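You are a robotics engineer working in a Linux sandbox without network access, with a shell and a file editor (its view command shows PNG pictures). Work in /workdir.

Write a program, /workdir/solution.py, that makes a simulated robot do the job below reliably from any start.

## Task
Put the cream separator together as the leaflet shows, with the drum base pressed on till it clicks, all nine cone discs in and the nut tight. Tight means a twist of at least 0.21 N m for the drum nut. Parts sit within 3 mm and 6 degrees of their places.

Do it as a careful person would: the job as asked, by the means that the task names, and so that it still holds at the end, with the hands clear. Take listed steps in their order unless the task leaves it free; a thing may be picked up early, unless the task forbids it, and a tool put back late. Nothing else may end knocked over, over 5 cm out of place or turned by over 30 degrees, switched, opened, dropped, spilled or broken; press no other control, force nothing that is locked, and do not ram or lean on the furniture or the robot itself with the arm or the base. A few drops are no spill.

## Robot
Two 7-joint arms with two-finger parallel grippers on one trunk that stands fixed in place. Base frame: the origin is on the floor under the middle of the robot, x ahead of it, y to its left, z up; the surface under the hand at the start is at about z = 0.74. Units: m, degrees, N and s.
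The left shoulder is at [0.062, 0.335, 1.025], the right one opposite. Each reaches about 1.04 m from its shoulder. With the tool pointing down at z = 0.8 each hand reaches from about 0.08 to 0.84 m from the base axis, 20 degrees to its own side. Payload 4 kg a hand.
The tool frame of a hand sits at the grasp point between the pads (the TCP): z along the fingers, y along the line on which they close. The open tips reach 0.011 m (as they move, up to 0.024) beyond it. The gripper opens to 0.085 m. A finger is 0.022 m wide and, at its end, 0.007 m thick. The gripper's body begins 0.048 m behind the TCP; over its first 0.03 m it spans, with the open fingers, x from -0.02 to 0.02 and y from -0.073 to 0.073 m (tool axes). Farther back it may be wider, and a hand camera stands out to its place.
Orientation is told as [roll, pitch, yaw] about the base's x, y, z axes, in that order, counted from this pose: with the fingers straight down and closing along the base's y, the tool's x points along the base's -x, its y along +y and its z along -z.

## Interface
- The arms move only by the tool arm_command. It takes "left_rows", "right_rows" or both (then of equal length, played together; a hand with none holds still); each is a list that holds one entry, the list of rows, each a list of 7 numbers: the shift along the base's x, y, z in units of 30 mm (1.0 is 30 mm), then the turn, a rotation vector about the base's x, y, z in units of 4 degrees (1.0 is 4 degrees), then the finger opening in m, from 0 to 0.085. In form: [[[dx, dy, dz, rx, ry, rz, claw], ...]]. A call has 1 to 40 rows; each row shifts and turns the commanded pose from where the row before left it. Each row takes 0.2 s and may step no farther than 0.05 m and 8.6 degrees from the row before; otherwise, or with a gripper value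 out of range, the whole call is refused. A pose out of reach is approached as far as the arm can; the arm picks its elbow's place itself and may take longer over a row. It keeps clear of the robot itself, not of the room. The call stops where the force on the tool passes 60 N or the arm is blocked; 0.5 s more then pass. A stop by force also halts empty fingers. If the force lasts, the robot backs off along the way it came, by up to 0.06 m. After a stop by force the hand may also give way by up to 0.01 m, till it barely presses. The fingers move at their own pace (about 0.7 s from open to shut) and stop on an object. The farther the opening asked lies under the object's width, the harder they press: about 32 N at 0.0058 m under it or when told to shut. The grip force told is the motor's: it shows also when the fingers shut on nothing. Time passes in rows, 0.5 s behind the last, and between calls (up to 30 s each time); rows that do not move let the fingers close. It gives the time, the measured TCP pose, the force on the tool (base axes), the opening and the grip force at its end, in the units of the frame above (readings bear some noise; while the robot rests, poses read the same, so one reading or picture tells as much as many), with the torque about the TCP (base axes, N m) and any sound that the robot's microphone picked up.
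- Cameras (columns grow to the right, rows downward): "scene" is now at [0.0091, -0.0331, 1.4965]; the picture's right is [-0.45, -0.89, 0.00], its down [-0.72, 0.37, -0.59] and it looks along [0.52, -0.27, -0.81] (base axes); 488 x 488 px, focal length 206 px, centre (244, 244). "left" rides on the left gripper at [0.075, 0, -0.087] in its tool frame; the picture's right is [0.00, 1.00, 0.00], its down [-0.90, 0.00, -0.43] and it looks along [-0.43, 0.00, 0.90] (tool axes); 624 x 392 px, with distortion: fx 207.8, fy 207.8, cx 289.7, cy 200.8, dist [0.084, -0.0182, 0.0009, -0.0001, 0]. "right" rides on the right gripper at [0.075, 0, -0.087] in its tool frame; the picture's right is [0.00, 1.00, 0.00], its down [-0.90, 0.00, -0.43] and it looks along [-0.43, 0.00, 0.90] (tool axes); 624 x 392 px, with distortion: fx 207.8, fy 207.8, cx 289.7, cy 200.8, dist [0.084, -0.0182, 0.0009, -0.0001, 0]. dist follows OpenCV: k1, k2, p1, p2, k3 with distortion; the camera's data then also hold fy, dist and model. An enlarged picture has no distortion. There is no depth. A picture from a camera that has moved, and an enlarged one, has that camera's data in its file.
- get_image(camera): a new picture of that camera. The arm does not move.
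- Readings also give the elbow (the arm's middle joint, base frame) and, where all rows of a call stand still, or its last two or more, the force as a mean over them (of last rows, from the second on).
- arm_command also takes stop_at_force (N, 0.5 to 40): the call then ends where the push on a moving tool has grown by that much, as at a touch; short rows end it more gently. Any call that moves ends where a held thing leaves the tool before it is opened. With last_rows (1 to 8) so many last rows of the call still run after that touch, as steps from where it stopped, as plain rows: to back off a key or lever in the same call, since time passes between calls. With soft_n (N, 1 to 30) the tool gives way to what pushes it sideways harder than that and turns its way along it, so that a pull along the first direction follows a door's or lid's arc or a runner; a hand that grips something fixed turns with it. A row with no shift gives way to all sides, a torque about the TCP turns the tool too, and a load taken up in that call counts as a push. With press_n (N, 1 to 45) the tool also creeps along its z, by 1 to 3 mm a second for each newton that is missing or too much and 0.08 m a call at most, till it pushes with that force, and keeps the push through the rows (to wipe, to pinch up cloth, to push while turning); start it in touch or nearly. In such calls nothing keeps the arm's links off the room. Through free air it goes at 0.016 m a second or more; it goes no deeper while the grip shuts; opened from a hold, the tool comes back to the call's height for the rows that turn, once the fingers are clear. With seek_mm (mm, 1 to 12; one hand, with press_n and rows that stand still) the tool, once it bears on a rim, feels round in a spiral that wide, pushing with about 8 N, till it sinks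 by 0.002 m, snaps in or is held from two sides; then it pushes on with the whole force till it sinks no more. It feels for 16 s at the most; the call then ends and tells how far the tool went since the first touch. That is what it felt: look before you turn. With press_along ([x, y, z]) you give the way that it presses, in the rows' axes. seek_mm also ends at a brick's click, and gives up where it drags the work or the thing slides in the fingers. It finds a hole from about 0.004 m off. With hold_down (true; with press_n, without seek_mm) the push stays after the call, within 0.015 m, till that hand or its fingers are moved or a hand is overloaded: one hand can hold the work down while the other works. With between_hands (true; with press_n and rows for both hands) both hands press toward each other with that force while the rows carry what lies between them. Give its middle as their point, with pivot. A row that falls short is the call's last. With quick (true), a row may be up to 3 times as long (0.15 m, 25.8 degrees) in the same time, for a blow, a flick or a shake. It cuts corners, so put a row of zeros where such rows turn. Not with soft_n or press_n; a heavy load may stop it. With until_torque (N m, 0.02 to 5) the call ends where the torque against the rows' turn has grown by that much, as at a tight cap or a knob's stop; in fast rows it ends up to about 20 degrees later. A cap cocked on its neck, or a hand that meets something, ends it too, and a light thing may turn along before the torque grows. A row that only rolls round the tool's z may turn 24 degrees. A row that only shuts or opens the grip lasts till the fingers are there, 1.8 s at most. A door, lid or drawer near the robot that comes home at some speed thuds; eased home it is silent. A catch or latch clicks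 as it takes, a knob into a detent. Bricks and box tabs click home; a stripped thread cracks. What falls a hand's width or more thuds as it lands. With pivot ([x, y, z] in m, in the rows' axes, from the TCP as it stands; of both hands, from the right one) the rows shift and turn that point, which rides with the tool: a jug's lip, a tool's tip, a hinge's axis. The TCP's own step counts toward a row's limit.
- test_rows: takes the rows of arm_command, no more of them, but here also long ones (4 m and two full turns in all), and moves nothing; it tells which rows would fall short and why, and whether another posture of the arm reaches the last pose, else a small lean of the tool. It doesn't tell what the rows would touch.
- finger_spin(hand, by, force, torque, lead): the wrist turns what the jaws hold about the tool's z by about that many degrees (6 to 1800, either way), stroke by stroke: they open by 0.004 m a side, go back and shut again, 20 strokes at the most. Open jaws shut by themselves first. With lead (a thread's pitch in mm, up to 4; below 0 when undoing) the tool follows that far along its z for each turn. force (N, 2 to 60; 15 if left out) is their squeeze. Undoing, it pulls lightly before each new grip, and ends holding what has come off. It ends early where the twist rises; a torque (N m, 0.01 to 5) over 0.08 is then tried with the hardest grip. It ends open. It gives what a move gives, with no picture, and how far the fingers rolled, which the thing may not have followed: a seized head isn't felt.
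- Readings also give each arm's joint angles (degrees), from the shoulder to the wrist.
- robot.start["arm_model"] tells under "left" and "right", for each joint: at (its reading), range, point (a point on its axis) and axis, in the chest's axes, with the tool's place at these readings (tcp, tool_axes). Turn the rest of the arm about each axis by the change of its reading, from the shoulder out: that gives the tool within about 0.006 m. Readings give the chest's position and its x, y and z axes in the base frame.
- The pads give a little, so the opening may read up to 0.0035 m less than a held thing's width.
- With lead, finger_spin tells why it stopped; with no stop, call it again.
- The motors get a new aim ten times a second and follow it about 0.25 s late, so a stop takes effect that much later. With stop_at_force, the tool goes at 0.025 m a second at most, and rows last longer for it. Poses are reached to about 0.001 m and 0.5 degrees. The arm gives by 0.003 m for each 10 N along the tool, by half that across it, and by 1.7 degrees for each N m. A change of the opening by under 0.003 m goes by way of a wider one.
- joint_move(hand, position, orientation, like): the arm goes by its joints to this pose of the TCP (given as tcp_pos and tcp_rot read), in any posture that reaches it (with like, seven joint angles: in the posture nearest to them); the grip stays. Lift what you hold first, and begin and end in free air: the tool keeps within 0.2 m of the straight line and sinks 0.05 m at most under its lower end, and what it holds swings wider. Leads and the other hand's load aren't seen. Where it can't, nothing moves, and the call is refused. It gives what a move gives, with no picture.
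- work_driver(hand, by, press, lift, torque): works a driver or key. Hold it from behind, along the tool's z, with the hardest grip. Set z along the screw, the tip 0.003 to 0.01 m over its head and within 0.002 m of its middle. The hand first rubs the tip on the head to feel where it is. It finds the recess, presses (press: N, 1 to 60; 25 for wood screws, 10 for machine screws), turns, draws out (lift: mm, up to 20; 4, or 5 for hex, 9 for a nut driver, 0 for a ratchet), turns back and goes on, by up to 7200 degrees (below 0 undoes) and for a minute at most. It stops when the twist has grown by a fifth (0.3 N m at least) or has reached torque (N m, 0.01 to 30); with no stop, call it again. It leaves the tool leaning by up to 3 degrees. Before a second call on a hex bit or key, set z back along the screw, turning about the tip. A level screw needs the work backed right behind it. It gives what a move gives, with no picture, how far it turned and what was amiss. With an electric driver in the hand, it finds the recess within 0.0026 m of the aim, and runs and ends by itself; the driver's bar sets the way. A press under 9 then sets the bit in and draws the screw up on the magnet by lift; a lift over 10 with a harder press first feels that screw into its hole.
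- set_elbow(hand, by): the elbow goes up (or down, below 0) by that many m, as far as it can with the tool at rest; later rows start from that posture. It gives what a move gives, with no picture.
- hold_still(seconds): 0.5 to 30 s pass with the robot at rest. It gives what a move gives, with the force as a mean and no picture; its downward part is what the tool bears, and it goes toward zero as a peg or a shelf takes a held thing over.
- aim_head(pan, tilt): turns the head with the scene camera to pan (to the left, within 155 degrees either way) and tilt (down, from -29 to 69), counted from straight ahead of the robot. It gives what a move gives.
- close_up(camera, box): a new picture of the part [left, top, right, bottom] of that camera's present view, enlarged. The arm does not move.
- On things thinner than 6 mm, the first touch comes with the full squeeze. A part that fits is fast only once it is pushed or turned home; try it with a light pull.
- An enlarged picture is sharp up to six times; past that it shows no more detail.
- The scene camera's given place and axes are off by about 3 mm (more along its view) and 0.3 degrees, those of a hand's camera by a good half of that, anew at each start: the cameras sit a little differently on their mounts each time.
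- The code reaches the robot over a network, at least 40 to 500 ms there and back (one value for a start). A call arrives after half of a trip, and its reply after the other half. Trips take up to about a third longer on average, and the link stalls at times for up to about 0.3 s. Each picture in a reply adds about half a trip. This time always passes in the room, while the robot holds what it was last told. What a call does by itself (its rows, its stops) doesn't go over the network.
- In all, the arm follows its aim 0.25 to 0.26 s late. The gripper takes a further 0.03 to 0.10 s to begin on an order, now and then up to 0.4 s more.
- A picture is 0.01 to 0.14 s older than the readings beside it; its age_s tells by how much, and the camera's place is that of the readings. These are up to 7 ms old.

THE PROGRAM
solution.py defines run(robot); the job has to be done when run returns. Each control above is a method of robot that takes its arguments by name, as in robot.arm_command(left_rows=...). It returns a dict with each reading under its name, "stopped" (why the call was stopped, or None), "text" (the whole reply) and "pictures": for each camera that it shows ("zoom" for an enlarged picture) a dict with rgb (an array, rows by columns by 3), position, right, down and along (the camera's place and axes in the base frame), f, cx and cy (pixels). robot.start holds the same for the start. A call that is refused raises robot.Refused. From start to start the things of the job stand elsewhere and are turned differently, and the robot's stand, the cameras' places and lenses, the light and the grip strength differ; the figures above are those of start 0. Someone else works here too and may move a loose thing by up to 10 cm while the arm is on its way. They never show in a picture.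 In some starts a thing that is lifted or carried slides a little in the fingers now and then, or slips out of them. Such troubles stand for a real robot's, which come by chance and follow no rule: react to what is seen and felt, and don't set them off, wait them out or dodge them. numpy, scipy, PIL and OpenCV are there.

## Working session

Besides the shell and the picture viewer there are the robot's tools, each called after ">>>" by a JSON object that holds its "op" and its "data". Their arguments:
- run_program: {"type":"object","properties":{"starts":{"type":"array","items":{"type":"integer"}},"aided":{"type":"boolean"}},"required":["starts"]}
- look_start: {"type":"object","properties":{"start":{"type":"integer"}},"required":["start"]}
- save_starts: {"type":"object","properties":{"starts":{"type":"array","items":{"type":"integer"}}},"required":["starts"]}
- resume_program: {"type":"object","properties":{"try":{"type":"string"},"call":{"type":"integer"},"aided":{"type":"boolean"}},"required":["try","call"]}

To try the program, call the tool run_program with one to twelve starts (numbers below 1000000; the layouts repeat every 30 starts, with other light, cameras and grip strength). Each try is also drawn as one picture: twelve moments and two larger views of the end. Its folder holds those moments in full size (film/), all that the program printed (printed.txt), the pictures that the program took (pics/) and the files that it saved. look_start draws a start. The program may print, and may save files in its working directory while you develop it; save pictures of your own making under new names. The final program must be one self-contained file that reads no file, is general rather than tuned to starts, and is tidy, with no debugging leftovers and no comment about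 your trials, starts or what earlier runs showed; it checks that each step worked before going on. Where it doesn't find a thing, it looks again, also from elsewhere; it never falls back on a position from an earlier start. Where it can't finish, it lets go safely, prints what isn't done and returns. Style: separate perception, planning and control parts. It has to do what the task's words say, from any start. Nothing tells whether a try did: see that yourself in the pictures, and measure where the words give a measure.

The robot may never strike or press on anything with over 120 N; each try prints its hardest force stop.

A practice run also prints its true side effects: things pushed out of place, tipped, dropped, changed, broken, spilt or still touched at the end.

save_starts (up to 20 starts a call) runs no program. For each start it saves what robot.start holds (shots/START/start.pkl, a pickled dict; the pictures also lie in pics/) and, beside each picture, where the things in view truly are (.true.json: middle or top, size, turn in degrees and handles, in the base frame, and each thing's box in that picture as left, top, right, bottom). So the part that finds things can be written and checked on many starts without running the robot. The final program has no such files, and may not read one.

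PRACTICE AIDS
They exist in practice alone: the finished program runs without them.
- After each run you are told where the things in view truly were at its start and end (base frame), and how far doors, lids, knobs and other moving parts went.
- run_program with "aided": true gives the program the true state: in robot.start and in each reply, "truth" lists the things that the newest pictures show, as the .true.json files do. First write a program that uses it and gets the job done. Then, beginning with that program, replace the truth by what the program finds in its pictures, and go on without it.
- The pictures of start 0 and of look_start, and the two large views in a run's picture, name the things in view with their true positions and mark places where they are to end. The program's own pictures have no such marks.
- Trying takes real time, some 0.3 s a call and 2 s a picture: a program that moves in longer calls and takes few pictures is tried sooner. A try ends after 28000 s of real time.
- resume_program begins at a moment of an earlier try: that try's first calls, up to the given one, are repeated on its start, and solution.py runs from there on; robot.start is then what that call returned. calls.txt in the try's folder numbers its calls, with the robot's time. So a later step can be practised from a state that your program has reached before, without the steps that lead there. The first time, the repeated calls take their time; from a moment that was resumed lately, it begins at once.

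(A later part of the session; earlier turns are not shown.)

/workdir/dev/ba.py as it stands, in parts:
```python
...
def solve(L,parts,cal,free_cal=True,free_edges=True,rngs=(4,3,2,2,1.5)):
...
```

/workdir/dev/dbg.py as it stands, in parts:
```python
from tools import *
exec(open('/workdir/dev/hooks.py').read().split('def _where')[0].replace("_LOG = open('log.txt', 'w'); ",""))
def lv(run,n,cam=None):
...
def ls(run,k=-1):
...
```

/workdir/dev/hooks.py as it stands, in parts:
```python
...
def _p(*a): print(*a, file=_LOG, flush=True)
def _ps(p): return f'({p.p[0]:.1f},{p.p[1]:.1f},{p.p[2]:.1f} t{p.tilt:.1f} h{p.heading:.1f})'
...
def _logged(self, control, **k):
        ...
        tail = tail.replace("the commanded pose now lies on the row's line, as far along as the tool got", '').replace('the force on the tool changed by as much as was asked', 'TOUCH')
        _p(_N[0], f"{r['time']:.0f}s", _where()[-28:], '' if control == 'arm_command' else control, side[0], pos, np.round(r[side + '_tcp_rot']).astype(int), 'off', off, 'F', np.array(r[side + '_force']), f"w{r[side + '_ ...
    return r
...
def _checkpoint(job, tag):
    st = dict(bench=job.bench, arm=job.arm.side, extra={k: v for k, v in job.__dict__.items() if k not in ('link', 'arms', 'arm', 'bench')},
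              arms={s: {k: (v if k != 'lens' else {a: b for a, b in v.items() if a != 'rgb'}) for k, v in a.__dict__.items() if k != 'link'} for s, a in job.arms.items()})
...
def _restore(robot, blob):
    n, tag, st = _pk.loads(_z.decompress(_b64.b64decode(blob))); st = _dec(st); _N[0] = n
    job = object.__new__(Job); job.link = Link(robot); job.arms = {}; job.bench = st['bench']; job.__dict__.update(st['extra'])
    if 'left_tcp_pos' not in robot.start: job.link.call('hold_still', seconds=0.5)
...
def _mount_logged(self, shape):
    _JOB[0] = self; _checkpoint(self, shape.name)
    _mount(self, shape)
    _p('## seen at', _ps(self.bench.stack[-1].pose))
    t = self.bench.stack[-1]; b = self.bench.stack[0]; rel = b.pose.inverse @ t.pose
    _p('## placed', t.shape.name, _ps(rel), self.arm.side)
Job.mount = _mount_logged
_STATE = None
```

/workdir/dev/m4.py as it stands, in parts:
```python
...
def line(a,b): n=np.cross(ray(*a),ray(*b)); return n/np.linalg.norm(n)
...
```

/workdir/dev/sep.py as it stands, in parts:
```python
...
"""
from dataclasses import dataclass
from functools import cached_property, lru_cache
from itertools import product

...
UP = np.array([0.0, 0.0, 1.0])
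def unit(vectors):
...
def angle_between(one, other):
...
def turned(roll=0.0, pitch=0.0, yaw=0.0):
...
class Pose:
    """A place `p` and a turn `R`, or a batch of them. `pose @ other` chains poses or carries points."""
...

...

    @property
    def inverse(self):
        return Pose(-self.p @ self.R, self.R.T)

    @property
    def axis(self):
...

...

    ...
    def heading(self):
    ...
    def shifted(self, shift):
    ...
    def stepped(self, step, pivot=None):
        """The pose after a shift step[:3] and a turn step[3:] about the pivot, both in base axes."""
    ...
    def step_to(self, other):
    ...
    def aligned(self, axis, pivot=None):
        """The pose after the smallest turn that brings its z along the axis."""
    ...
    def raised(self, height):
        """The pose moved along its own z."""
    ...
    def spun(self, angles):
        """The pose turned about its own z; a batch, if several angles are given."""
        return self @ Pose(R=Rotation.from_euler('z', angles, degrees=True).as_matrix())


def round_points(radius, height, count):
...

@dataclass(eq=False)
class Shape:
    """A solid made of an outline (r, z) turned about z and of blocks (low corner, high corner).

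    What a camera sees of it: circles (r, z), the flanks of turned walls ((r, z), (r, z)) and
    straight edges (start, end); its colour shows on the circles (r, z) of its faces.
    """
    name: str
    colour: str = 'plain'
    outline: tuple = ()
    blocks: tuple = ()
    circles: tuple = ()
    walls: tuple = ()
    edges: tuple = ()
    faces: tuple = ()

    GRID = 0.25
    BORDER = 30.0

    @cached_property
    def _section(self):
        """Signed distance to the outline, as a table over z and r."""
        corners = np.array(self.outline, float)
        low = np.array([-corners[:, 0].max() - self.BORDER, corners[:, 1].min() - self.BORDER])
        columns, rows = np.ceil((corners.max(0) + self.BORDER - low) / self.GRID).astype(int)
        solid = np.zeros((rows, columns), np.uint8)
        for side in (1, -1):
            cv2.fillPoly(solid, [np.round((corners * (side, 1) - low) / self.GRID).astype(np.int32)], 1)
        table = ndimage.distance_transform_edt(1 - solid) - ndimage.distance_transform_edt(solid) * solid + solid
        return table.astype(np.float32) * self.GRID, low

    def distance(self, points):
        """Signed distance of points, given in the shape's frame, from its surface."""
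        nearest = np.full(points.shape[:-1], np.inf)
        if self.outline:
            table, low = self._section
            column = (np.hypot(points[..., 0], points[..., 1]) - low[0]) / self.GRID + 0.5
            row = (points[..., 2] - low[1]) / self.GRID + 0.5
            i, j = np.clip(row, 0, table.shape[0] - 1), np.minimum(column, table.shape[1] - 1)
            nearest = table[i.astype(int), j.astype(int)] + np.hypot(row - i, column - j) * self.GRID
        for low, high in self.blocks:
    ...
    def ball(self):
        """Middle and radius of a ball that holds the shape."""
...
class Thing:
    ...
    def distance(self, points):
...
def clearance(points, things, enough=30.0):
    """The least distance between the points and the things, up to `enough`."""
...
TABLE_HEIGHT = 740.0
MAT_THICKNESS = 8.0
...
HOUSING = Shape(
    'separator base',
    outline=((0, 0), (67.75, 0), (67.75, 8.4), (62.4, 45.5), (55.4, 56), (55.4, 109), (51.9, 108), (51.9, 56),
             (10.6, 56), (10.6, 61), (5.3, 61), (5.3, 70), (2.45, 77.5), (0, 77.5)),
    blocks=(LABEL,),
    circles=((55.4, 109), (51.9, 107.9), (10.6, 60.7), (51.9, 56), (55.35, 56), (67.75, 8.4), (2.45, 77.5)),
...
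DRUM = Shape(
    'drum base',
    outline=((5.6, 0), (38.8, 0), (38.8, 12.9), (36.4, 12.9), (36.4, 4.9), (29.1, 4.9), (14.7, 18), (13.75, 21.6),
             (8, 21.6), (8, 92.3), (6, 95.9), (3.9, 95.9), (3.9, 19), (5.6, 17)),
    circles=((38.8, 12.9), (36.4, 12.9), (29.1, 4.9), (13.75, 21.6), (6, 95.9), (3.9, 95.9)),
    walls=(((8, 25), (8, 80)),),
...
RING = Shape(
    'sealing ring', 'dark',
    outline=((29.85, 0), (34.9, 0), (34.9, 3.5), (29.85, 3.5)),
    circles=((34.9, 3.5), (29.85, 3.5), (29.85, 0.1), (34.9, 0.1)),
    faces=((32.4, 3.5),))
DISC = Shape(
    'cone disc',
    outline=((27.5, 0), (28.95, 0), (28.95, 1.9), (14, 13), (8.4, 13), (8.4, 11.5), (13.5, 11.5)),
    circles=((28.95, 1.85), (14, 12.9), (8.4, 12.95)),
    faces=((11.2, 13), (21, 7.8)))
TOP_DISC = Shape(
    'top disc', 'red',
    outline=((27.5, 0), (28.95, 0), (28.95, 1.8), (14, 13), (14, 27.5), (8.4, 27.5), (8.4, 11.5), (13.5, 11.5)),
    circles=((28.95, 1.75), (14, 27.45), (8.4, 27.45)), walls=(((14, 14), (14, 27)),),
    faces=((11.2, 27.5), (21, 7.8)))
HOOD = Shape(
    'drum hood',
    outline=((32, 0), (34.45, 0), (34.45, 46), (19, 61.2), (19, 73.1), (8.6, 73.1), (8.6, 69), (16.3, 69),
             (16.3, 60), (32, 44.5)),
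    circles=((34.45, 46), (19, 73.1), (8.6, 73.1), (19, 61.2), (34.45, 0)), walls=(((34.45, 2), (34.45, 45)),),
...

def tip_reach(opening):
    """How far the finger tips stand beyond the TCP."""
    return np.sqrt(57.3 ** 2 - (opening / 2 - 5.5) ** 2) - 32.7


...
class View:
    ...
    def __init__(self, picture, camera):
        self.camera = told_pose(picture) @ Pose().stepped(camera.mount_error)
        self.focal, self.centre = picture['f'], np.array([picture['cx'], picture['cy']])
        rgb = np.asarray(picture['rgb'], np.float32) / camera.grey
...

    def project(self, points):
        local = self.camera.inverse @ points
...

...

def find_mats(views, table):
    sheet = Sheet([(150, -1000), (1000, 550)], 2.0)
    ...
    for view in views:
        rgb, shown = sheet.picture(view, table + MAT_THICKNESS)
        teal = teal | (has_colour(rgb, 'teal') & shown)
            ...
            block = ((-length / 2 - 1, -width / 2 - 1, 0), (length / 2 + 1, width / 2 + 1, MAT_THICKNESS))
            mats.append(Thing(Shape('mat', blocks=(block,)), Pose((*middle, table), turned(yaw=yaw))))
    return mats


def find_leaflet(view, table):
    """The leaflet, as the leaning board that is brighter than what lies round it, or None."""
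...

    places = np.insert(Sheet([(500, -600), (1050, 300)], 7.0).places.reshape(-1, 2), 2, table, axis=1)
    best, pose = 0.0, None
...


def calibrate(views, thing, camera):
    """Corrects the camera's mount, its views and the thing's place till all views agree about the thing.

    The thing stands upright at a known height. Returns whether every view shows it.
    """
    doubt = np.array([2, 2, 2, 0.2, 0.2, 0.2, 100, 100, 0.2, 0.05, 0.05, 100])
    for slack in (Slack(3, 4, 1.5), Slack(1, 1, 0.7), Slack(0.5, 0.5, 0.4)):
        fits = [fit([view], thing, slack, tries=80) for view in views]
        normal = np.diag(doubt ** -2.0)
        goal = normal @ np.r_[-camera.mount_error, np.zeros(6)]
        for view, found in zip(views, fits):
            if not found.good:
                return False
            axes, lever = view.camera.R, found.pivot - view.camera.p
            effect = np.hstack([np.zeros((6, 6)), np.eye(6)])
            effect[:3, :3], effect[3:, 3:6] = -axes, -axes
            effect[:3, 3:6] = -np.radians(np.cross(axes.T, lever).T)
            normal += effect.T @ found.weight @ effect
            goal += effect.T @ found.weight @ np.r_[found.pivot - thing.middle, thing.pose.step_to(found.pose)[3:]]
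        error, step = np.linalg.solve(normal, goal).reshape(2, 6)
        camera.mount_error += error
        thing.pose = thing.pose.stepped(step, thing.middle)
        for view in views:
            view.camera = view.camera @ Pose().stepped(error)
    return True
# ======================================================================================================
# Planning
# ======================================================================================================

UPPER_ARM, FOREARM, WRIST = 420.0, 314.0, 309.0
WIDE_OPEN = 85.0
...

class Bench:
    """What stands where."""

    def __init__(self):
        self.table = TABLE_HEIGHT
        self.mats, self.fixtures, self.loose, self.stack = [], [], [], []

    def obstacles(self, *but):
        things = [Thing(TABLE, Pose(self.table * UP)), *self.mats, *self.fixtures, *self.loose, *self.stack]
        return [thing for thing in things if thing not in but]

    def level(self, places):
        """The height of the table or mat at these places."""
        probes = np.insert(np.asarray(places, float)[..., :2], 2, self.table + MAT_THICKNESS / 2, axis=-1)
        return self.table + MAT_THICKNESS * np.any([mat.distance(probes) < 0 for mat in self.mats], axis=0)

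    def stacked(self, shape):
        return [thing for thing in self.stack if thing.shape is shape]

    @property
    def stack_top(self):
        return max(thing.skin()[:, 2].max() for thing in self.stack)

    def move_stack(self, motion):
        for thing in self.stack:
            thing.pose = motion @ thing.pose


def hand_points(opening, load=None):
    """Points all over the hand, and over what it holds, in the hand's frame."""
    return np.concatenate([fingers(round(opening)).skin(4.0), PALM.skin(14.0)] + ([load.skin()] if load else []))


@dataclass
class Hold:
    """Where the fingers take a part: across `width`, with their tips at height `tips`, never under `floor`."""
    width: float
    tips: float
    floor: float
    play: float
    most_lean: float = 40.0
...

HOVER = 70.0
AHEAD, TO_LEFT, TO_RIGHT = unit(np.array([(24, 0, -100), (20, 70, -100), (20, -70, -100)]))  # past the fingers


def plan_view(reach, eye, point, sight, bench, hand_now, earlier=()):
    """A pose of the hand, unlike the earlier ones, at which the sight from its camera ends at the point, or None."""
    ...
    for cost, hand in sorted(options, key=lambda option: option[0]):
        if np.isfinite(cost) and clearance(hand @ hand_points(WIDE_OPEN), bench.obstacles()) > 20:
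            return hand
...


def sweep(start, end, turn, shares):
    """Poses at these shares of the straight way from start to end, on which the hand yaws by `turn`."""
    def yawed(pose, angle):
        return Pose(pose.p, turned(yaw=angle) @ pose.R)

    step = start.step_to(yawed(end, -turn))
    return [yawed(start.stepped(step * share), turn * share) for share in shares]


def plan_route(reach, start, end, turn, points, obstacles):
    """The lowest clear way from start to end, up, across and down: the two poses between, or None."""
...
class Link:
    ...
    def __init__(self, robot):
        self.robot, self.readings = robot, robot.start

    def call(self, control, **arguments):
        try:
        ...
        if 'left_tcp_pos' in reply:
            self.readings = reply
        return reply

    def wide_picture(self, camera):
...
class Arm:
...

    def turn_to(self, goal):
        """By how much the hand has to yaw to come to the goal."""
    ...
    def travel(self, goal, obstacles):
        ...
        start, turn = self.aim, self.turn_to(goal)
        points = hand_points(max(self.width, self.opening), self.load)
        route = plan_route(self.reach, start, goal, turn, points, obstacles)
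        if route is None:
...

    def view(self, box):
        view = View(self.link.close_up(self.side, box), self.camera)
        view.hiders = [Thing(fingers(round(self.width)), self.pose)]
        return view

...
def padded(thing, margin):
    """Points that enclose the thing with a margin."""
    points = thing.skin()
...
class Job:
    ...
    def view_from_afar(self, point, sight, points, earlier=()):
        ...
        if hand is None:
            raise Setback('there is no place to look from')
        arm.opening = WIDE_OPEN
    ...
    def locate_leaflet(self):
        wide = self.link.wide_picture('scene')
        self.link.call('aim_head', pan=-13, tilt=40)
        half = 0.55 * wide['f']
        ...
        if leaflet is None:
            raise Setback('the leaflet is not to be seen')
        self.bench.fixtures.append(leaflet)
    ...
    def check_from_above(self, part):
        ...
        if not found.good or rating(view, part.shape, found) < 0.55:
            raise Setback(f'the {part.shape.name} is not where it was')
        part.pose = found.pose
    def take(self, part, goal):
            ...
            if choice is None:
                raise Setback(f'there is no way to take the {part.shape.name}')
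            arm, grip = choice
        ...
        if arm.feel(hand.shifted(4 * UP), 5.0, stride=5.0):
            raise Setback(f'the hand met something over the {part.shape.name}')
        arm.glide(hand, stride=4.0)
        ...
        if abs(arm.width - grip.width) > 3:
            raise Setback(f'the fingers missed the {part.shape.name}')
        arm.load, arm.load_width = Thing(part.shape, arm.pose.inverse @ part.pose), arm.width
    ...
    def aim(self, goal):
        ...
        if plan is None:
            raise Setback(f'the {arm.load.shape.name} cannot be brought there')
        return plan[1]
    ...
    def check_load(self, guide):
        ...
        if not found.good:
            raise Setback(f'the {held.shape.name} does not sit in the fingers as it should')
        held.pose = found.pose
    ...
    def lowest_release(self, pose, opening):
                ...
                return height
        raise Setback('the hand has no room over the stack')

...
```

```bash
cd /workdir/dev; cat > ed.py <<'E'
def sub(p,*pairs):
    p='/workdir/dev/'+p; s=open(p).read()
    for a,b in pairs:
        assert s.count(a)>=1,a
        s=s.replace(a,b)
    open(p,'w').write(s)
def cut(p,start,end,new):
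    p='/workdir/dev/'+p; s=open(p).read(); a=s.index(start); b=s.index(end,a) if end else len(s)
    open(p,'w').write(s[:a]+new+s[b:])
E
python3 - <<'E'
from ed import *
sub('src/10_geometry.py',("    @property\n    def inverse(self):","    def __getitem__(self, index):\n        return Pose(self.p[index], self.R[index])\n\n    @property\n    def inverse(self):"),
("""        return self @ Pose(R=Rotation.from_euler('z', angles, degrees=True).as_matrix())
""","""        return self @ yawed(angles)

    def upright(self):
        return Pose(self.p, turned(yaw=self.heading))


def yawed(angles, place=(0, 0, 0)):
    turns = Rotation.from_rotvec(np.multiply.outer(angles, UP), degrees=True).as_matrix()
    return Pose(np.broadcast_to(place, turns.shape[:-1]), turns)
"""),("about its own z; a batch, if several angles are given.","about its own z; a batch for several angles."))
sub('src/30_perception.py',("        self.camera = told_pose(picture) @ Pose().stepped(camera.mount_error)\n","        self.told = told_pose(picture)\n        self.correct(camera.mount_error)\n"),
("    def project(self, points):","    def correct(self, mount_error):\n        self.camera = self.told @ Pose().stepped(mount_error)\n\n    def project(self, points):"))
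cut('src/32_search.py','def calibrate(',None,'''def calibrate(views, thing, camera):
    """Corrects the camera's mount and the thing's place till all views agree about the thing.

    The thing stands upright at a known height. Returns whether they came to agree.
    """
    doubt = np.array([2, 2, 4, 0.2, 0.2, 0.2, 100, 100, 0.1, 0.05, 0.05, 100])
    error = camera.mount_error
    for slack in (Slack(4, 5, 1.5), Slack(1, 1, 0.7), Slack(0.5, 0.5, 0.4)):
        fits = [fit([view], thing, slack, tries=100) for view in views]
        if not all(found.good for found in fits):
            return False
        normal = np.diag(doubt ** -2.0)
        goal = normal @ np.r_[-error, np.zeros(6)]
        for view, found in zip(views, fits):
            axes, lever = view.camera.R, found.pivot - view.camera.p
            effect = np.hstack([np.zeros((6, 6)), np.eye(6)])
            effect[:3, :3], effect[3:, 3:6] = -axes, -axes
            effect[:3, 3:6] = -np.radians(np.cross(axes.T, lever).T)
            normal += effect.T @ found.weight @ effect
            goal += effect.T @ found.weight @ np.r_[found.pivot - thing.middle, thing.pose.step_to(found.pose)[3:]]
        change, step = np.linalg.solve(normal, goal).reshape(2, 6)
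        error = error + change
        thing.pose = thing.pose.shifted(step[:3] * (1, 1, 0)).spun(step[5])
        for view in views:
            view.correct(error)
    if max(np.linalg.norm(found.pivot - thing.middle) for found in fits) > 1.5:
        return False
    camera.mount_error = error
    return True
''')
cut('src/40_planning.py','class Bench:','def hand_points','''class Bench:
    """What stands where."""

    def __init__(self):
        self.table = Thing(TABLE, Pose(TABLE_HEIGHT * UP))
        self.mats, self.fixtures, self.loose, self.stack = [], [], [], []

    @property
    def ground(self):
        return [self.table, *self.mats]

    def standing(self, *but):
        return [thing for thing in self.fixtures + self.loose + self.stack if thing not in but]

    def obstacles(self, *but):
        return self.ground + self.standing(*but)

    def level(self, places):
        """The height of the table or mat at these places."""
        probes = np.insert(np.asarray(places, float)[..., :2], 2, TABLE_HEIGHT + MAT_THICKNESS / 2, axis=-1)
        return TABLE_HEIGHT + MAT_THICKNESS * np.any([mat.distance(probes) < 0 for mat in self.mats], axis=0)

    def stacked(self, shape):
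        return [thing for thing in self.stack if thing.shape is shape]

    @property
    def to_mount(self):
        return ORDER[len(self.stack[1:]):]

    def add_loose(self, part):
        """Notes a part, never sunk into the ground, and the peg or rails that it waits on."""
        points = part.skin()
        height = (points[:, 2] - self.level(points)).min()
        part.pose = part.pose.shifted(max(-height, 0) * UP)
        self.loose.append(part)
        if part.shape in RAISED and height > 4 and self.mats and clearance(part.pose.p[None], self.fixtures) > 20:
            mat = min(self.mats, key=lambda mat: np.linalg.norm(mat.pose.p - part.pose.p))
            self.fixtures.append(Thing(RAILS if part.shape is RING else PEG, Pose(part.pose.p, mat.pose.R)))

    def move_stack(self, member, pose):
        """Moves the stack over the table so that this member of it comes to the pose."""
        motion = yawed(pose.heading, pose.p * (1, 1, 0)) @ yawed(member.pose.heading, member.pose.p * (1, 1, 0)).inverse
        for thing in self.stack:
            thing.pose = motion @ thing.pose


def top_of(things):
    return max(thing.skin()[:, 2].max() for thing in things)


''')
cut('src/40_planning.py','@dataclass\nclass Goal','HOVER = 70','''@dataclass
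class Goal:
    """Where a part is to be set down from above."""
    base: Thing  # what it comes to rest on, or is guided by
    choices: Pose  # the poses that it may have, in the frame of the base
    entry: float  # the height over them at which it may first touch
    staging: float  # a height over them at which it is clear of everything

    @property
    def poses(self):
        return self.base.pose @ self.choices


# For each part: the part that guides it, its height on that when seated, and when it may first touch.
SEATS = {
    DRUM: (HOUSING, 61.2, 78), RING: (DRUM, 5.2, 50), DISC: (DRUM, 13.1, 85), TOP_DISC: (DRUM, 12.2, 85),
    HOOD: (DRUM, 8.5, 65), NUT: (DRUM, 81.4, 96), MILK_SPOUT: (HOUSING, 103.1, 140),
    CREAM_SPOUT: (MILK_SPOUT, 26.0, 33), CHAMBER: (CREAM_SPOUT, 26.0, 33), FLOAT: (CHAMBER, 10.2, 37),
    BOWL: (CHAMBER, 27.0, 37), PLUG: (BOWL, 10.0, 26)}
DISC_PITCH = 4.0
HEADINGS = {MILK_SPOUT: [-50], CREAM_SPOUT: [50], PLUG: [0, 180]}  # from the label's, as the leaflet shows them


def seat_for(shape, bench):
    guide_shape, height, entry = SEATS[shape]
    guide = bench.stacked(guide_shape)[0]
    if shape in (DISC, TOP_DISC):
        height += DISC_PITCH * len(bench.stacked(DISC))
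    headings = np.add(HEADINGS.get(shape, ALL_ROUND), bench.stack[0].pose.heading - guide.pose.heading)
    return Goal(guide, yawed(headings, height * UP), entry - height, top_of(bench.stack) + 22 - guide.pose.p[2] - height)


def resting_place(pose, bench):
    """The goal of putting a part down in this very pose."""
    return Goal(bench.table, yawed([0], -bench.table.pose.p) @ pose, 12.0, 45.0)


def plan_setting(reach, goal, load, opening, bench, hand_now):
    """The best of the goal's poses for this load, as (cost, index), or None."""
    hands = goal.poses @ load.pose.inverse
    costs = (reach.strain(hands) + reach.strain(hands.shifted(goal.staging * UP))
             + angle_between(hands.R[..., 1], hand_now.R[:, 1]) / 180)
    others = [thing for thing in bench.standing(*bench.stack) if thing.shape not in (PEG, RAILS)]
    points = hand_points(opening)
    for index in np.argsort(costs):
        if np.isinf(costs[index]):
            break
        if clearance(hands[index] @ points, others, 8) > 6 and clearance(hands[index] @ points, bench.ground, 3) > 0:
            return costs[index], index
    return None


def free_way_in(part, grip, bench):
    """The room that the open hand has on its way down to this grip."""
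    points = part.pose @ grip.hand @ hand_points(grip.opening)
    points = np.concatenate([points + height * UP for height in (0, 12, 30)])
    if clearance(points, [part, *bench.ground], 3) < 0.4:
        return 0.0
    return clearance(points, bench.standing(part), 12)


def plan_grip(reach, part, goal, bench, hand_now, most_cost=np.inf):
    """The best grip with which this arm can take the part and bring it to the goal: (cost, grip) or None."""
    options = []
    for grip in grips(part):
        hand = part.pose @ grip.hand
        options.append((grip.cost + reach.strain(hand) + reach.strain(hand.shifted(HOVER * UP))
                        + angle_between(hand.R[:, 1], hand_now.R[:, 1]) / 180, grip))
    best = None
    for cost, grip in sorted(options, key=lambda option: option[0]):
        if cost >= most_cost:
            break
        setting = plan_setting(reach, goal, Thing(part.shape, grip.hand.inverse), grip.width + 8, bench,
                               part.pose @ grip.hand)
        if setting and cost + setting[0] < most_cost:
            room = free_way_in(part, grip, bench)
            if room > 1.5 and cost + setting[0] + 6 / room - 0.5 < most_cost:
                most_cost = cost + setting[0] + 6 / room - 0.5
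                best = most_cost, grip
    return best


def lowest_release(hand, opening, stack):
    """How far over this pose the hand has to stay to be clear of the stack, or None."""
    tips, skin = hand @ fingers(round(opening)).skin(4.0), np.concatenate([thing.skin() for thing in stack])
    for height in np.arange(0, 50, 1.0):
        if (clearance(tips + height * UP, stack, 3) > 0.5
                and Thing(PALM, hand.shifted(height * UP)).distance(skin).min() > 3):
            return height
    return None


def free_places(part, bench):
    """Poses in which the part could lie flat and well clear of the rest, those near the stack first."""
    lying = Pose((-41, 0, 7), turned(pitch=92.5)) if part.shape is PLUG else Pose()
    if part.shape is PLUG and part.pose.R[2, 0] > 0:
        lying = lying.spun(180)
    headings = ALL_ROUND[::2] if part.shape in HEADINGS else [0]
    width = np.hypot(*(lying @ part.shape.skin())[:, :2].T).max() + 6
    outline = cv2.convexHull(np.concatenate([mat.skin(100.0) for mat in bench.mats])[:, :2].astype(np.float32))
    places = Sheet(outline[:, 0], 30.0).places.reshape(-1, 2)
    for place in places[np.argsort(np.linalg.norm(places - bench.stack[0].pose.p[:2], axis=1))]:
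        spot = np.r_[place, bench.level(place)]
        cover = spot + np.concatenate([round_points(radius, 10, 24) for radius in (width, width / 2, 0)])
        if (cv2.pointPolygonTest(outline, tuple(place), True) > width and (bench.level(cover) == spot[2]).all()
                and clearance(cover, bench.standing(part)) > 22):
            yield from (yawed(heading, spot) @ lying for heading in headings)


''')
sub('src/40_planning.py',("""    def yawed(pose, angle):
        return Pose(pose.p, turned(yaw=angle) @ pose.R)

    step = start.step_to(yawed(end, -turn))
    return [yawed(start.stepped(step * share), turn * share) for share in shares]
""","""    step = start.step_to(end.stepped(np.r_[0, 0, 0, -turn * UP]))
    return [start.stepped(step * share).stepped(np.r_[0, 0, 0, turn * share * UP]) for share in shares]
"""),("def plan_route(reach, start,","def plan_route(start,"),
("def plan_view(reach, eye, point, sight, bench, hand_now, earlier=()):","def plan_view(reach, eye, point, sight, points, bench, hand_now, earlier=()):"),
("clearance(hand @ hand_points(WIDE_OPEN), bench.obstacles())","clearance(hand @ points, bench.obstacles())"))
sub('src/20_kit.py',("\n\ndef tip_reach","RAISED = {DISC: 25.1, TOP_DISC: 25.1, RING: 17.0}  # parts that wait on pegs or rails, so high over the table\n\n\ndef tip_reach"))
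sub('src/50_control.py',("plan_route(self.reach, start,","plan_route(start,"),
("        self.robot, self.readings = robot, robot.start\n","        self.robot, self.readings = robot, robot.start\n        self.sounds = []\n"),
("            self.readings = reply\n","            self.readings = reply\n        self.sounds += [line for line in reply['text'].splitlines() if line.startswith('heard')]\n"),
("    def view(self, box):\n        view = View(self.link.close_up(self.side, box), self.camera)\n        view.hiders = [Thing(fingers(round(self.width)), self.pose)]\n",
 '''    def spin(self, angle, torque, pitch):
        """Screws what stands between the fingers. Returns whether the twist rose; the fingers end open."""
        self.load = None
        reply = self.link.call('finger_spin', hand=self.side, by=angle, torque=torque, lead=np.sign(angle) * pitch)
        self.aim, self.opening = self.pose, self.width
        return 'rose to the torque' in (reply['stopped'] or '')

    def view(self, box):
        view = View(self.link.close_up(self.side, box), self.camera)
        view.hiders = [Thing(fingers(round(self.width)), self.pose)]
'''),
("    def turn_to(self, goal):",'''    @property
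    def points(self):
        return hand_points(max(self.width, self.opening), self.load)

    def turn_to(self, goal):'''),
("        points = hand_points(max(self.width, self.opening), self.load)\n        route = plan_route(start, goal, turn, points, obstacles)","        route = plan_route(start, goal, turn, self.points, obstacles)"))
E
cat > src/60_job.py <<'E'
# ======================================================================================================
# The job
# ======================================================================================================

SURVEY = (('left', 500, 230), ('right', 530, -40), ('right', 530, -330), ('right', 530, -650))
SURVEY_HEIGHT = 1160.0
WIDE_BOX = (100, 0, 480, 236)
NUT_PITCH, NUT_TORQUE = 1.5, 0.33


def padded(thing, margin):
    """Points that enclose the thing with a margin."""
    points = thing.skin()
    return points + margin * unit(points - thing.middle)


def misfit(shape, pose, goal):
    """How far a part's pose is off the nearest of the goal's: across, over it, in tilt and in heading."""
    wanted = goal.poses[np.argmin(angle_between(goal.poses.R[..., 0], pose.R[:, 0]))]
    shift = pose @ shape.ball[0] - wanted @ shape.ball[0]
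    turn = angle_between(wanted.R[:, 0], pose.R[:, 0]) if shape in HEADINGS else 0.0
    return np.array([np.hypot(*shift[:2]), abs(shift[2]), angle_between(wanted.axis, pose.axis), turn])


class Worker:
    """Gets about with one arm at a time, while the other waits aside, and keeps track of the bench."""

    def __init__(self, robot):
        self.link = Link(robot)
        self.arms = {side: Arm(self.link, side) for side in ('right', 'left')}
        self.arm = self.arms['left']
        self.bench = Bench()

    def persist(self, step, *arguments, tries=4):
        """Runs the step till it works, getting clear after each setback."""
        for tries_left in range(tries)[::-1]:
            try:
                return step(*arguments)
            except Setback as setback:
                print(f'Setback: {setback}.')
                self.get_clear()
                if not tries_left:
                    raise

    def get_clear(self):
        arm = self.arm
        with suppress(Setback):
            if not arm.load:
                arm.set_fingers(arm.width + 4)
            self.rise()

    def rise(self):
        """Lifts the hand, and its load, straight up out of whatever stands round it."""
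        arm = self.arm
        near = [thing for thing in self.bench.loose + self.bench.stack
                if np.linalg.norm((thing.middle - arm.pose.p)[:2]) < 130]
        height = top_of(near + [self.bench.table]) + 25 - (arm.pose @ arm.points)[:, 2].min()
        if height > 0:
            arm.glide(arm.aim.shifted(height * UP), stride=15.0)

    def travel(self, goal):
        self.arm.travel(goal, self.bench.obstacles())

    def park(self):
        self.travel(yawed(130 * self.arm.sign, (290, 660 * self.arm.sign, 1150)))

    def use(self, arm):
        if arm is not self.arm:
            self.park()
            self.arm = arm

    def go_to_see(self, point, sight, earlier=()):
        """Brings a hand to where the sight from its camera ends at the point."""
        for arm in sorted(self.arms.values(), key=lambda arm: arm is not self.arm)[:1 if self.arm.load else 2]:
            points = hand_points(arm.width if arm.load else WIDE_OPEN, arm.load)
            hand = plan_view(arm.reach, arm.mount.p, point, sight, points, self.bench, arm.pose, earlier)
            if hand:
                self.use(arm)
                if not arm.load:
                    arm.opening = WIDE_OPEN
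                self.travel(hand)
                return hand
        raise Setback('there is no place to look from')

    def views_round(self, thing):
        hands = []
        for sight in (TO_LEFT, AHEAD, TO_RIGHT):
            hands.append(self.go_to_see(thing.middle, sight * (160 + thing.radius), hands))
            yield self.arm.look(padded(thing, 14))

    def survey(self):
        """Wide views of the whole table, from a little elsewhere each time."""
        shift = self.random.uniform(-50, 50, 3) * bool(self.bench.mats)
        views = []
        for side, x, y in SURVEY:
            self.use(self.arms[side])
            self.arm.opening = WIDE_OPEN
            self.travel(yawed(90 * self.arm.sign + shift[2], (x + shift[0], y + shift[1], SURVEY_HEIGHT)))
            views.append(self.arm.view(WIDE_BOX))
        return views

    def take_stock(self, views):
        """Brings what is known of the loose parts up to date with these wide views."""
        bench = self.bench
        wanted = [*bench.to_mount] + [HOUSING, SOCKET] * (not bench.stack)
        sightings = [(0.585, thing) for thing in bench.loose]
        for view, shape in product(views, dict.fromkeys(wanted)):
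            sightings += search(view, shape, TABLE_HEIGHT + RAISED.get(shape, 4.0), 12 if shape is DISC else 5)
        bench.loose = []
        for thing in pick_out(sightings, wanted, bench.stack[:1]):
            if thing.shape in ORDER:
                bench.add_loose(thing)
            else:
                (bench.stack if thing.shape is HOUSING else bench.fixtures).append(thing)

    def locate_leaflet(self):
        wide = self.link.wide_picture('scene')
        self.link.call('aim_head', pan=-13, tilt=40)
        middle, half = np.array([wide['cx'], wide['cy']]), 0.55 * wide['f']
        picture = self.link.close_up('scene', [*(middle - half), *(middle + half)])
        leaflet = find_leaflet(View(picture, Camera(wide)))
        if leaflet is None:
            raise Setback('the leaflet is not to be seen')
        self.bench.fixtures = [leaflet]

    def calibrate(self, thing, level):
        """Looks from three sides at a thing on a known level, which gives its place and the camera's."""
        arm, views = self.arm, list(self.views_round(thing))
        thing.pose = fit(views, Thing(thing.shape, Pose((*thing.pose.p[:2], level))), Slack(5, 0.01, 0.01), tries=120).pose
        thing.pose = with_heading(views, thing).pose
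        if arm is not self.arm or not calibrate(views, thing, arm.camera):
            raise Setback(f'the views of the {thing.shape.name} do not agree')

    def get_ready(self):
        bench = self.bench
        bench.stack = []
        views = self.survey()
        self.locate_leaflet()
        for view in views:
            view.hiders += bench.fixtures
        bench.mats = find_mats(views)
        self.take_stock(views)
        discs = [part for part in bench.loose if part.shape is DISC and part.pose.p[2] > TABLE_HEIGHT + 16]
        if not (bench.stack and discs):
            raise Setback('the separator base or the discs are not to be seen')
        self.calibrate(bench.stack[0], TABLE_HEIGHT)
        self.use(self.arms['left'])
        self.calibrate(min(discs, key=lambda disc: np.linalg.norm(disc.pose.p - self.arm.reach.shoulder)),
                       TABLE_HEIGHT + RAISED[DISC])


class Fitter(Worker):
    """Takes parts and sets them down."""

    def __init__(self, robot):
        super().__init__(robot)
        self.random = np.random.default_rng(0)
        self.origin = None  # the pose in which the load was found
        self.lost_at = None  # where a part went missing
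        self.misses = 0  # how often the load has failed to go in

    # ---- finding a part

    def known(self, shape):
        parts = [part for part in self.bench.loose if part.shape is shape]
        return min(parts, key=lambda part: np.linalg.norm(part.pose.p - self.bench.stack[0].pose.p), default=None)

    def find(self, shape):
        if self.lost_at is not None:
            place, self.lost_at = np.r_[self.lost_at[:2], TABLE_HEIGHT], None
            self.go_to_see(place, 380 * AHEAD)
            self.take_stock([self.arm.look(place + round_points(190, 0, 12))])
        if not self.known(shape):
            self.take_stock(self.survey())
        if not self.known(shape):
            raise Setback(f'the {shape.name} is not to be seen')
        return self.known(shape)

    def measure(self, part):
        """Measures a loose part from where the hand hovers."""
        view = self.arm.look(padded(part, 16))
        found = fit([view], part, Slack(4, 4, 3), self.bench.standing(part, *self.bench.fixtures), tries=100)
        self.bench.loose.remove(part)
        if not found.good or rating(view, part.shape, found) < 0.55:
            self.lost_at = part.pose.p
            raise Setback(f'the {part.shape.name} is not where it was')
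        part.pose = found.pose
        self.bench.add_loose(part)

    # ---- taking it

    def choose_grip(self, part, goal):
        best = None
        for arm in self.arms.values():
            extra = 0.0 if arm is self.arm else 1.0
            plan = plan_grip(arm.reach, part, goal, self.bench, arm.pose, best[0] - extra if best else np.inf)
            if plan:
                best = plan[0] + extra, arm, plan[1]
        return best and best[1:]

    def hover(self, part, goal):
        """Brings a hand over the part and measures it. Returns a grip that will do for the goal, or None."""
        for _ in range(3):
            choice = self.choose_grip(part, goal)
            if choice is None:
                return None
            arm, grip = choice
            self.use(arm)
            arm.opening = max(grip.opening, 70.0)
            self.travel((part.pose @ grip.hand).shifted(HOVER * UP))
            self.measure(part)
            if free_way_in(part, grip, self.bench) > 1.0 and np.isfinite(arm.reach.strain(part.pose @ grip.hand)):
                return grip
        return None

    def take(self, part, grip):
        arm, hand = self.arm, part.pose @ grip.hand
        arm.opening = grip.opening
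        arm.glide(hand.shifted((HOVER - 15) * UP))
        if arm.feel(hand, 5.0, stride=5.0) and arm.pose.p[2] > hand.p[2] + 2:
            raise Setback(f'the hand met something over the {part.shape.name}')
        arm.set_fingers(grip.width - 8)
        if abs(arm.width - grip.width) > 3:
            arm.set_fingers(grip.opening)
            raise Setback(f'the fingers missed the {part.shape.name}')
        arm.load, arm.load_width = Thing(part.shape, arm.pose.inverse @ part.pose), arm.width
        self.origin, self.misses = part.pose, 0
        self.bench.loose.remove(part)

    def fetch(self, part, goal):
        """Takes the part; if no grip gets it to the goal from where it lies, it is laid elsewhere first."""
        grip = self.hover(part, goal)
        if grip is None:
            self.go_to_see(part.middle, (150 + part.radius) * AHEAD)
            self.measure(part)
            grip = self.hover(part, goal)
        if grip is None:
            self.lay_elsewhere(part, goal)
            grip = self.hover(self.known(part.shape), goal)
        if grip is None:
            raise Setback(f'there is no way to take the {part.shape.name}')
        self.take(self.known(part.shape), grip)

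    def lay_elsewhere(self, part, goal):
        for pose in islice(free_places(part, self.bench), 150):
            stop = resting_place(pose, self.bench)
            onward = any(plan_grip(arm.reach, Thing(part.shape, pose), goal, self.bench, arm.pose, 3.0)
                         for arm in self.arms.values())
            grip = onward and self.hover(part, stop)
            if grip:
                self.take(part, grip)
                self.put_down(stop)
                return

    # ---- setting it down

    def hand_for(self, pose, height=0.0):
        return pose.shifted(height * UP) @ self.arm.load.pose.inverse

    def choose_pose(self, goal):
        arm = self.arm
        plan = plan_setting(arm.reach, goal, arm.load, arm.width + 8, self.bench, arm.pose)
        if plan is None:
            raise Setback(f'the {arm.load.shape.name} cannot be brought there')
        return goal.poses[plan[1]]

    def measure_load(self, also=()):
        """Measures the load in the fingers. Returns the view, which holds these things too."""
        arm = self.arm
        held = Thing(arm.load.shape, arm.load_pose)
        view = arm.look(np.concatenate([padded(thing, 8) for thing in (held, *also)]))
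        grasp = arm.pose.raised(4 - tip_reach(arm.width)).p
        fits = [fit([view], held, slack, self.bench.stack, grasp, 120) for slack in (Slack(1, 1.5, 2, 2), Slack(4, 5, 9, 6))]
        found = fits[fits[1].match > fits[0].match + 0.05]
        if not found.good:
            raise Setback(f'the {held.shape.name} does not sit in the fingers as it should')
        arm.load.pose = arm.pose.inverse @ found.pose
        view.hiders.append(Thing(held.shape, found.pose))
        return view

    def follow_stack(self, view, member):
        """Moves the stack to where the view shows this member of it. Returns whether it does."""
        others = [thing for thing in self.bench.stack if thing is not member]
        found = fit([view], member, Slack(1.0, 0.3, 0.1, 0.3), others)
        if found.good:
            self.bench.move_stack(member, found.pose)
        return found.good

    def look_past_load(self, member):
        self.go_to_see(member.middle, (190 + member.radius) * BESIDE)
        view = self.arm.look(padded(member, 14))
        view.hiders.append(Thing(self.arm.load.shape, self.arm.load_pose))
        return view

    def stage(self, goal):
        """Carries the load over its goal and measures both. Returns the pose that the load is to take."""
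        guides = [goal.base] if goal.base in self.bench.stack else []
        self.travel(self.hand_for(self.choose_pose(goal), goal.staging))
        view = self.measure_load(guides)
        if guides and not self.follow_stack(view, goal.base):
            if not self.follow_stack(self.look_past_load(goal.base), goal.base):
                self.put_back()
                self.relocate_stack()
                raise Setback('the separator is not where it was')
            self.travel(self.hand_for(self.choose_pose(goal), goal.staging))
            self.measure_load()
        pose = self.choose_pose(goal)
        self.arm.glide(self.hand_for(pose, goal.staging), stride=8.0)
        return pose

    def lower(self, pose, goal, height):
        """Lowers the load to this height over the pose, giving way where it rubs."""
        arm = self.arm
        arm.feel(self.hand_for(pose, max(goal.entry + 4, height)), 4.0, stride=5.0)
        for force in (4.0, 6.0, 8.0):
            over = arm.load_pose.p[2] - pose.p[2] - height
            if not arm.feel(arm.aim.shifted(-(over + 3 * (height == 0)) * UP), force, stride=2.5):
                return
            if arm.load_pose.p[2] - pose.p[2] < height + 1.5:
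                return
        raise Setback(f'the {arm.load.shape.name} does not go in')

    def release(self, opening):
        """Opens the fingers and draws them out. Returns the part where it was let go."""
        arm = self.arm
        part = Thing(arm.load.shape, arm.load_pose)
        arm.let_go(opening)
        self.bench.loose.append(part)
        self.rise()
        arm.set_fingers(WIDE_OPEN)
        return part

    def put_down(self, goal):
        self.lower(self.stage(goal), goal, 0.0)
        self.release(self.arm.width + 9)

    def put_back(self):
        self.put_down(resting_place(self.origin, self.bench))

    def relocate_stack(self):
        raise Setback('not yet')


class Job(Fitter):
    """Builds up the separator."""

    def in_seat(self, shape, goal, view):
        """The part, if the view shows it in its seat."""
        guess = Thing(shape, goal.poses[0])
        found = fit([view], guess, Slack(1.2, 2.5, 2.5), self.bench.stack, tries=120)
        if found.good and (misfit(shape, found.pose, goal) < (2.2, 1.8, 3.0, 4.0)).all():
            return Thing(shape, found.pose.upright())
        return None

    def press_home(self):
        for force in (0.0, 12.0, 18.0):
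            if force:
                self.arm.press(force)
            if any('snap' in sound or 'click' in sound for sound in self.link.sounds):
                return
        raise Setback('the drum base does not click')

    def screw_down(self, goal):
        arm = self.arm
        nut, grip_height = Thing(NUT, arm.load_pose), arm.load.pose.p[2]
        for _ in range(5):
            tight = arm.spin(1200, NUT_TORQUE, NUT_PITCH)
            nut.pose = fit([arm.look(padded(nut, 14))], nut, Slack(0.7, 4, 1.5), self.bench.stack, tries=100).pose
            if tight:
                break
            arm.glide(arm.aim.shifted((nut.pose.p[2] - grip_height - arm.pose.p[2]) * UP), stride=4.0)
        arm.load, arm.load_width = Thing(NUT, arm.pose.inverse @ nut.pose), 0.0
        if not tight:
            raise Setback('the nut does not get tight')

    def insert(self, goal):
        """Takes the load into its seat or, where the hand has no room for that, as near as it can."""
        arm, shape = self.arm, self.arm.load.shape
        pose = self.stage(goal)
        opening = arm.width + (4 if shape is RING else 9)
        height = lowest_release(self.hand_for(pose), opening, self.bench.stack)
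        if height is None:
            raise Setback('the hand has no room over the stack')
        self.lower(pose, goal, 11.0 if shape is NUT else height)
        if shape is NUT:
            arm.feel(arm.aim.shifted(-4 * UP), 4.0, stride=2.0)
            self.screw_down(goal)
        elif shape is DRUM:
            self.press_home()
        else:
            self.measure_load()
            if shape is RING:
                arm.settle(self.hand_for(pose, height))
            if (misfit(shape, arm.load_pose.shifted(-height * UP), goal) > (2.5, 3.0, 4.0, 4.0)).any():
                raise Setback(f'the {shape.name} has shifted in the fingers')
        return self.release(opening)

    def mount(self, shape):
        bench, goal = self.bench, seat_for(shape, self.bench)
        if self.arm.load and self.misses > 1:
            self.put_back()
        if not self.arm.load:
            self.fetch(self.find(shape), goal)
        self.misses += 1
        try:
            part = self.insert(goal)
        except Setback:
            if not (self.arm.load or self.known(shape)) or shape is DISC:
                self.lost_at = self.arm.pose.p
            raise
        seated = self.in_seat(shape, goal, self.arm.look(padded(Thing(shape, goal.poses[0]), 12)))
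        if seated is None:
            raise Setback(f'the {shape.name} does not sit right')
        bench.loose.remove(part)
        bench.stack.append(seated)


def run(robot):
    job = Job(robot)
    job.persist(job.get_ready)
    for shape in ORDER:
        job.persist(job.mount, shape)
    job.park()
E
python3 - <<'E'
from ed import *
sub('src/10_geometry.py',("from dataclasses import dataclass\n","from contextlib import suppress\nfrom dataclasses import dataclass\n"),("from itertools import product","from itertools import islice, product"))
sub('src/32_search.py',("def find_mats(views, table):","def find_mats(views):"),("view, table + MAT_THICKNESS","view, TABLE_HEIGHT + MAT_THICKNESS"),("Pose((*middle, table), turned(yaw=yaw))","yawed(yaw, (*middle, TABLE_HEIGHT))"),("def find_leaflet(view, table):","def find_leaflet(view):"),("2, table, axis=1)","2, TABLE_HEIGHT, axis=1)"))
sub('src/40_planning.py',("AHEAD, TO_LEFT, TO_RIGHT = unit(np.array([(24, 0, -100), (20, 70, -100), (20, -70, -100)]))  # past the fingers","# Lines of sight in the hand's frame that pass the fingers; the last one passes any load too.\nAHEAD, TO_LEFT, TO_RIGHT, BESIDE = unit(np.array([(24, 0, -100), (20, 70, -100), (20, -70, -100), (-8, 75, -100)]))"))
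sub('hooks.py',("    _p('## seen at', _ps(self.bench.stack[-1].pose))\n",""),("    _JOB[0] = self; _checkpoint(self, shape.name)\n","    _JOB[0] = self; _checkpoint(self, shape.name)\n"),
("if k not in ('link', 'arms', 'arm', 'bench')}","if k not in ('link', 'arms', 'arm', 'bench', 'random')}, sounds=job.link.sounds"),
("job.__dict__.update(st['extra'])","job.__dict__.update(st['extra']); job.random = np.random.default_rng(0); job.link.sounds = st.get('sounds', [])"),
("_STATE = None","_print = print\ndef print(*a):\n    _p('!!', *a); _print(*a)\n_STATE = None"),
("'off', off, ",""))
E
cat > x2.py <<'E'
def run(robot):
    try:
        if _STATE: job = _restore(robot, _STATE)
        else:
            job = Job(robot)
            job.persist(job.get_ready)
        for a in job.arms.values(): _p(a.side, np.round(a.camera.mount_error, 2).tolist())
        for shape in ORDER[len(job.bench.stack) - 1:_UPTO]:
            job.persist(job.mount, shape)
        _checkpoint(job, 'end')
        job.park()
    except Exception as e:
        _p(_tb.format_exc()); _print('FAILED', repr(e)); _pk.dump(_FITS, open('fits.pkl', 'wb'))
E
python3 build.py dev x2.py; python3 -m pyflakes sep.py 2>/dev/null; cat > t.py <<'E'
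from dbg import *
st=ls('011_start4'); b=Bench(); o=st['bench']; b.mats,b.fixtures,b.stack=o.mats,o.fixtures,o.stack
p=o.loose[0]; p.pose=Pose((564.6,-741.0,752.9),p.pose.R).aligned(p.pose.axis*(1,1,0)); b.add_loose(p); print(ps(p.pose),p.pose.axis)
R=st['arms']['right']['reach']; goal=seat_for(PLUG,b); t=time.time()
q=plan_grip(R,p,goal,b,Pose()); print(q and (q[0],(p.pose@q[1].hand).tilt),time.time()-t)
for i,pose in enumerate(islice(free_places(p,b),40)):
    q=plan_grip(R,Thing(PLUG,pose),goal,b,Pose(),3.0); r=plan_grip(R,p,resting_place(pose,b),b,Pose())
    if q and r: print(i,ps(pose),q[0],r[0],time.time()-t); break
print(misfit(PLUG,goal.poses[1],goal), lowest_release(goal.poses[0]@q[1].hand,41,b.stack),lowest_release(goal.poses[1]@q[1].hand,41,b.stack))
E
python3 t.py
```

```text
(564.6,-741.0,753.0) tilt 90.0 hd 146.7 [0.5 0.8 0. ]
(np.float64(2.690031724734977), np.float64(45.08079827461246)) 0.025680065155029297
7 (579.0,-407.0,755.0) tilt 92.5 hd 30.0 2.28758981542048 3.1317514807753337 0.36450743675231934
[0. 0. 0. 0.] 0.0 0.0
```

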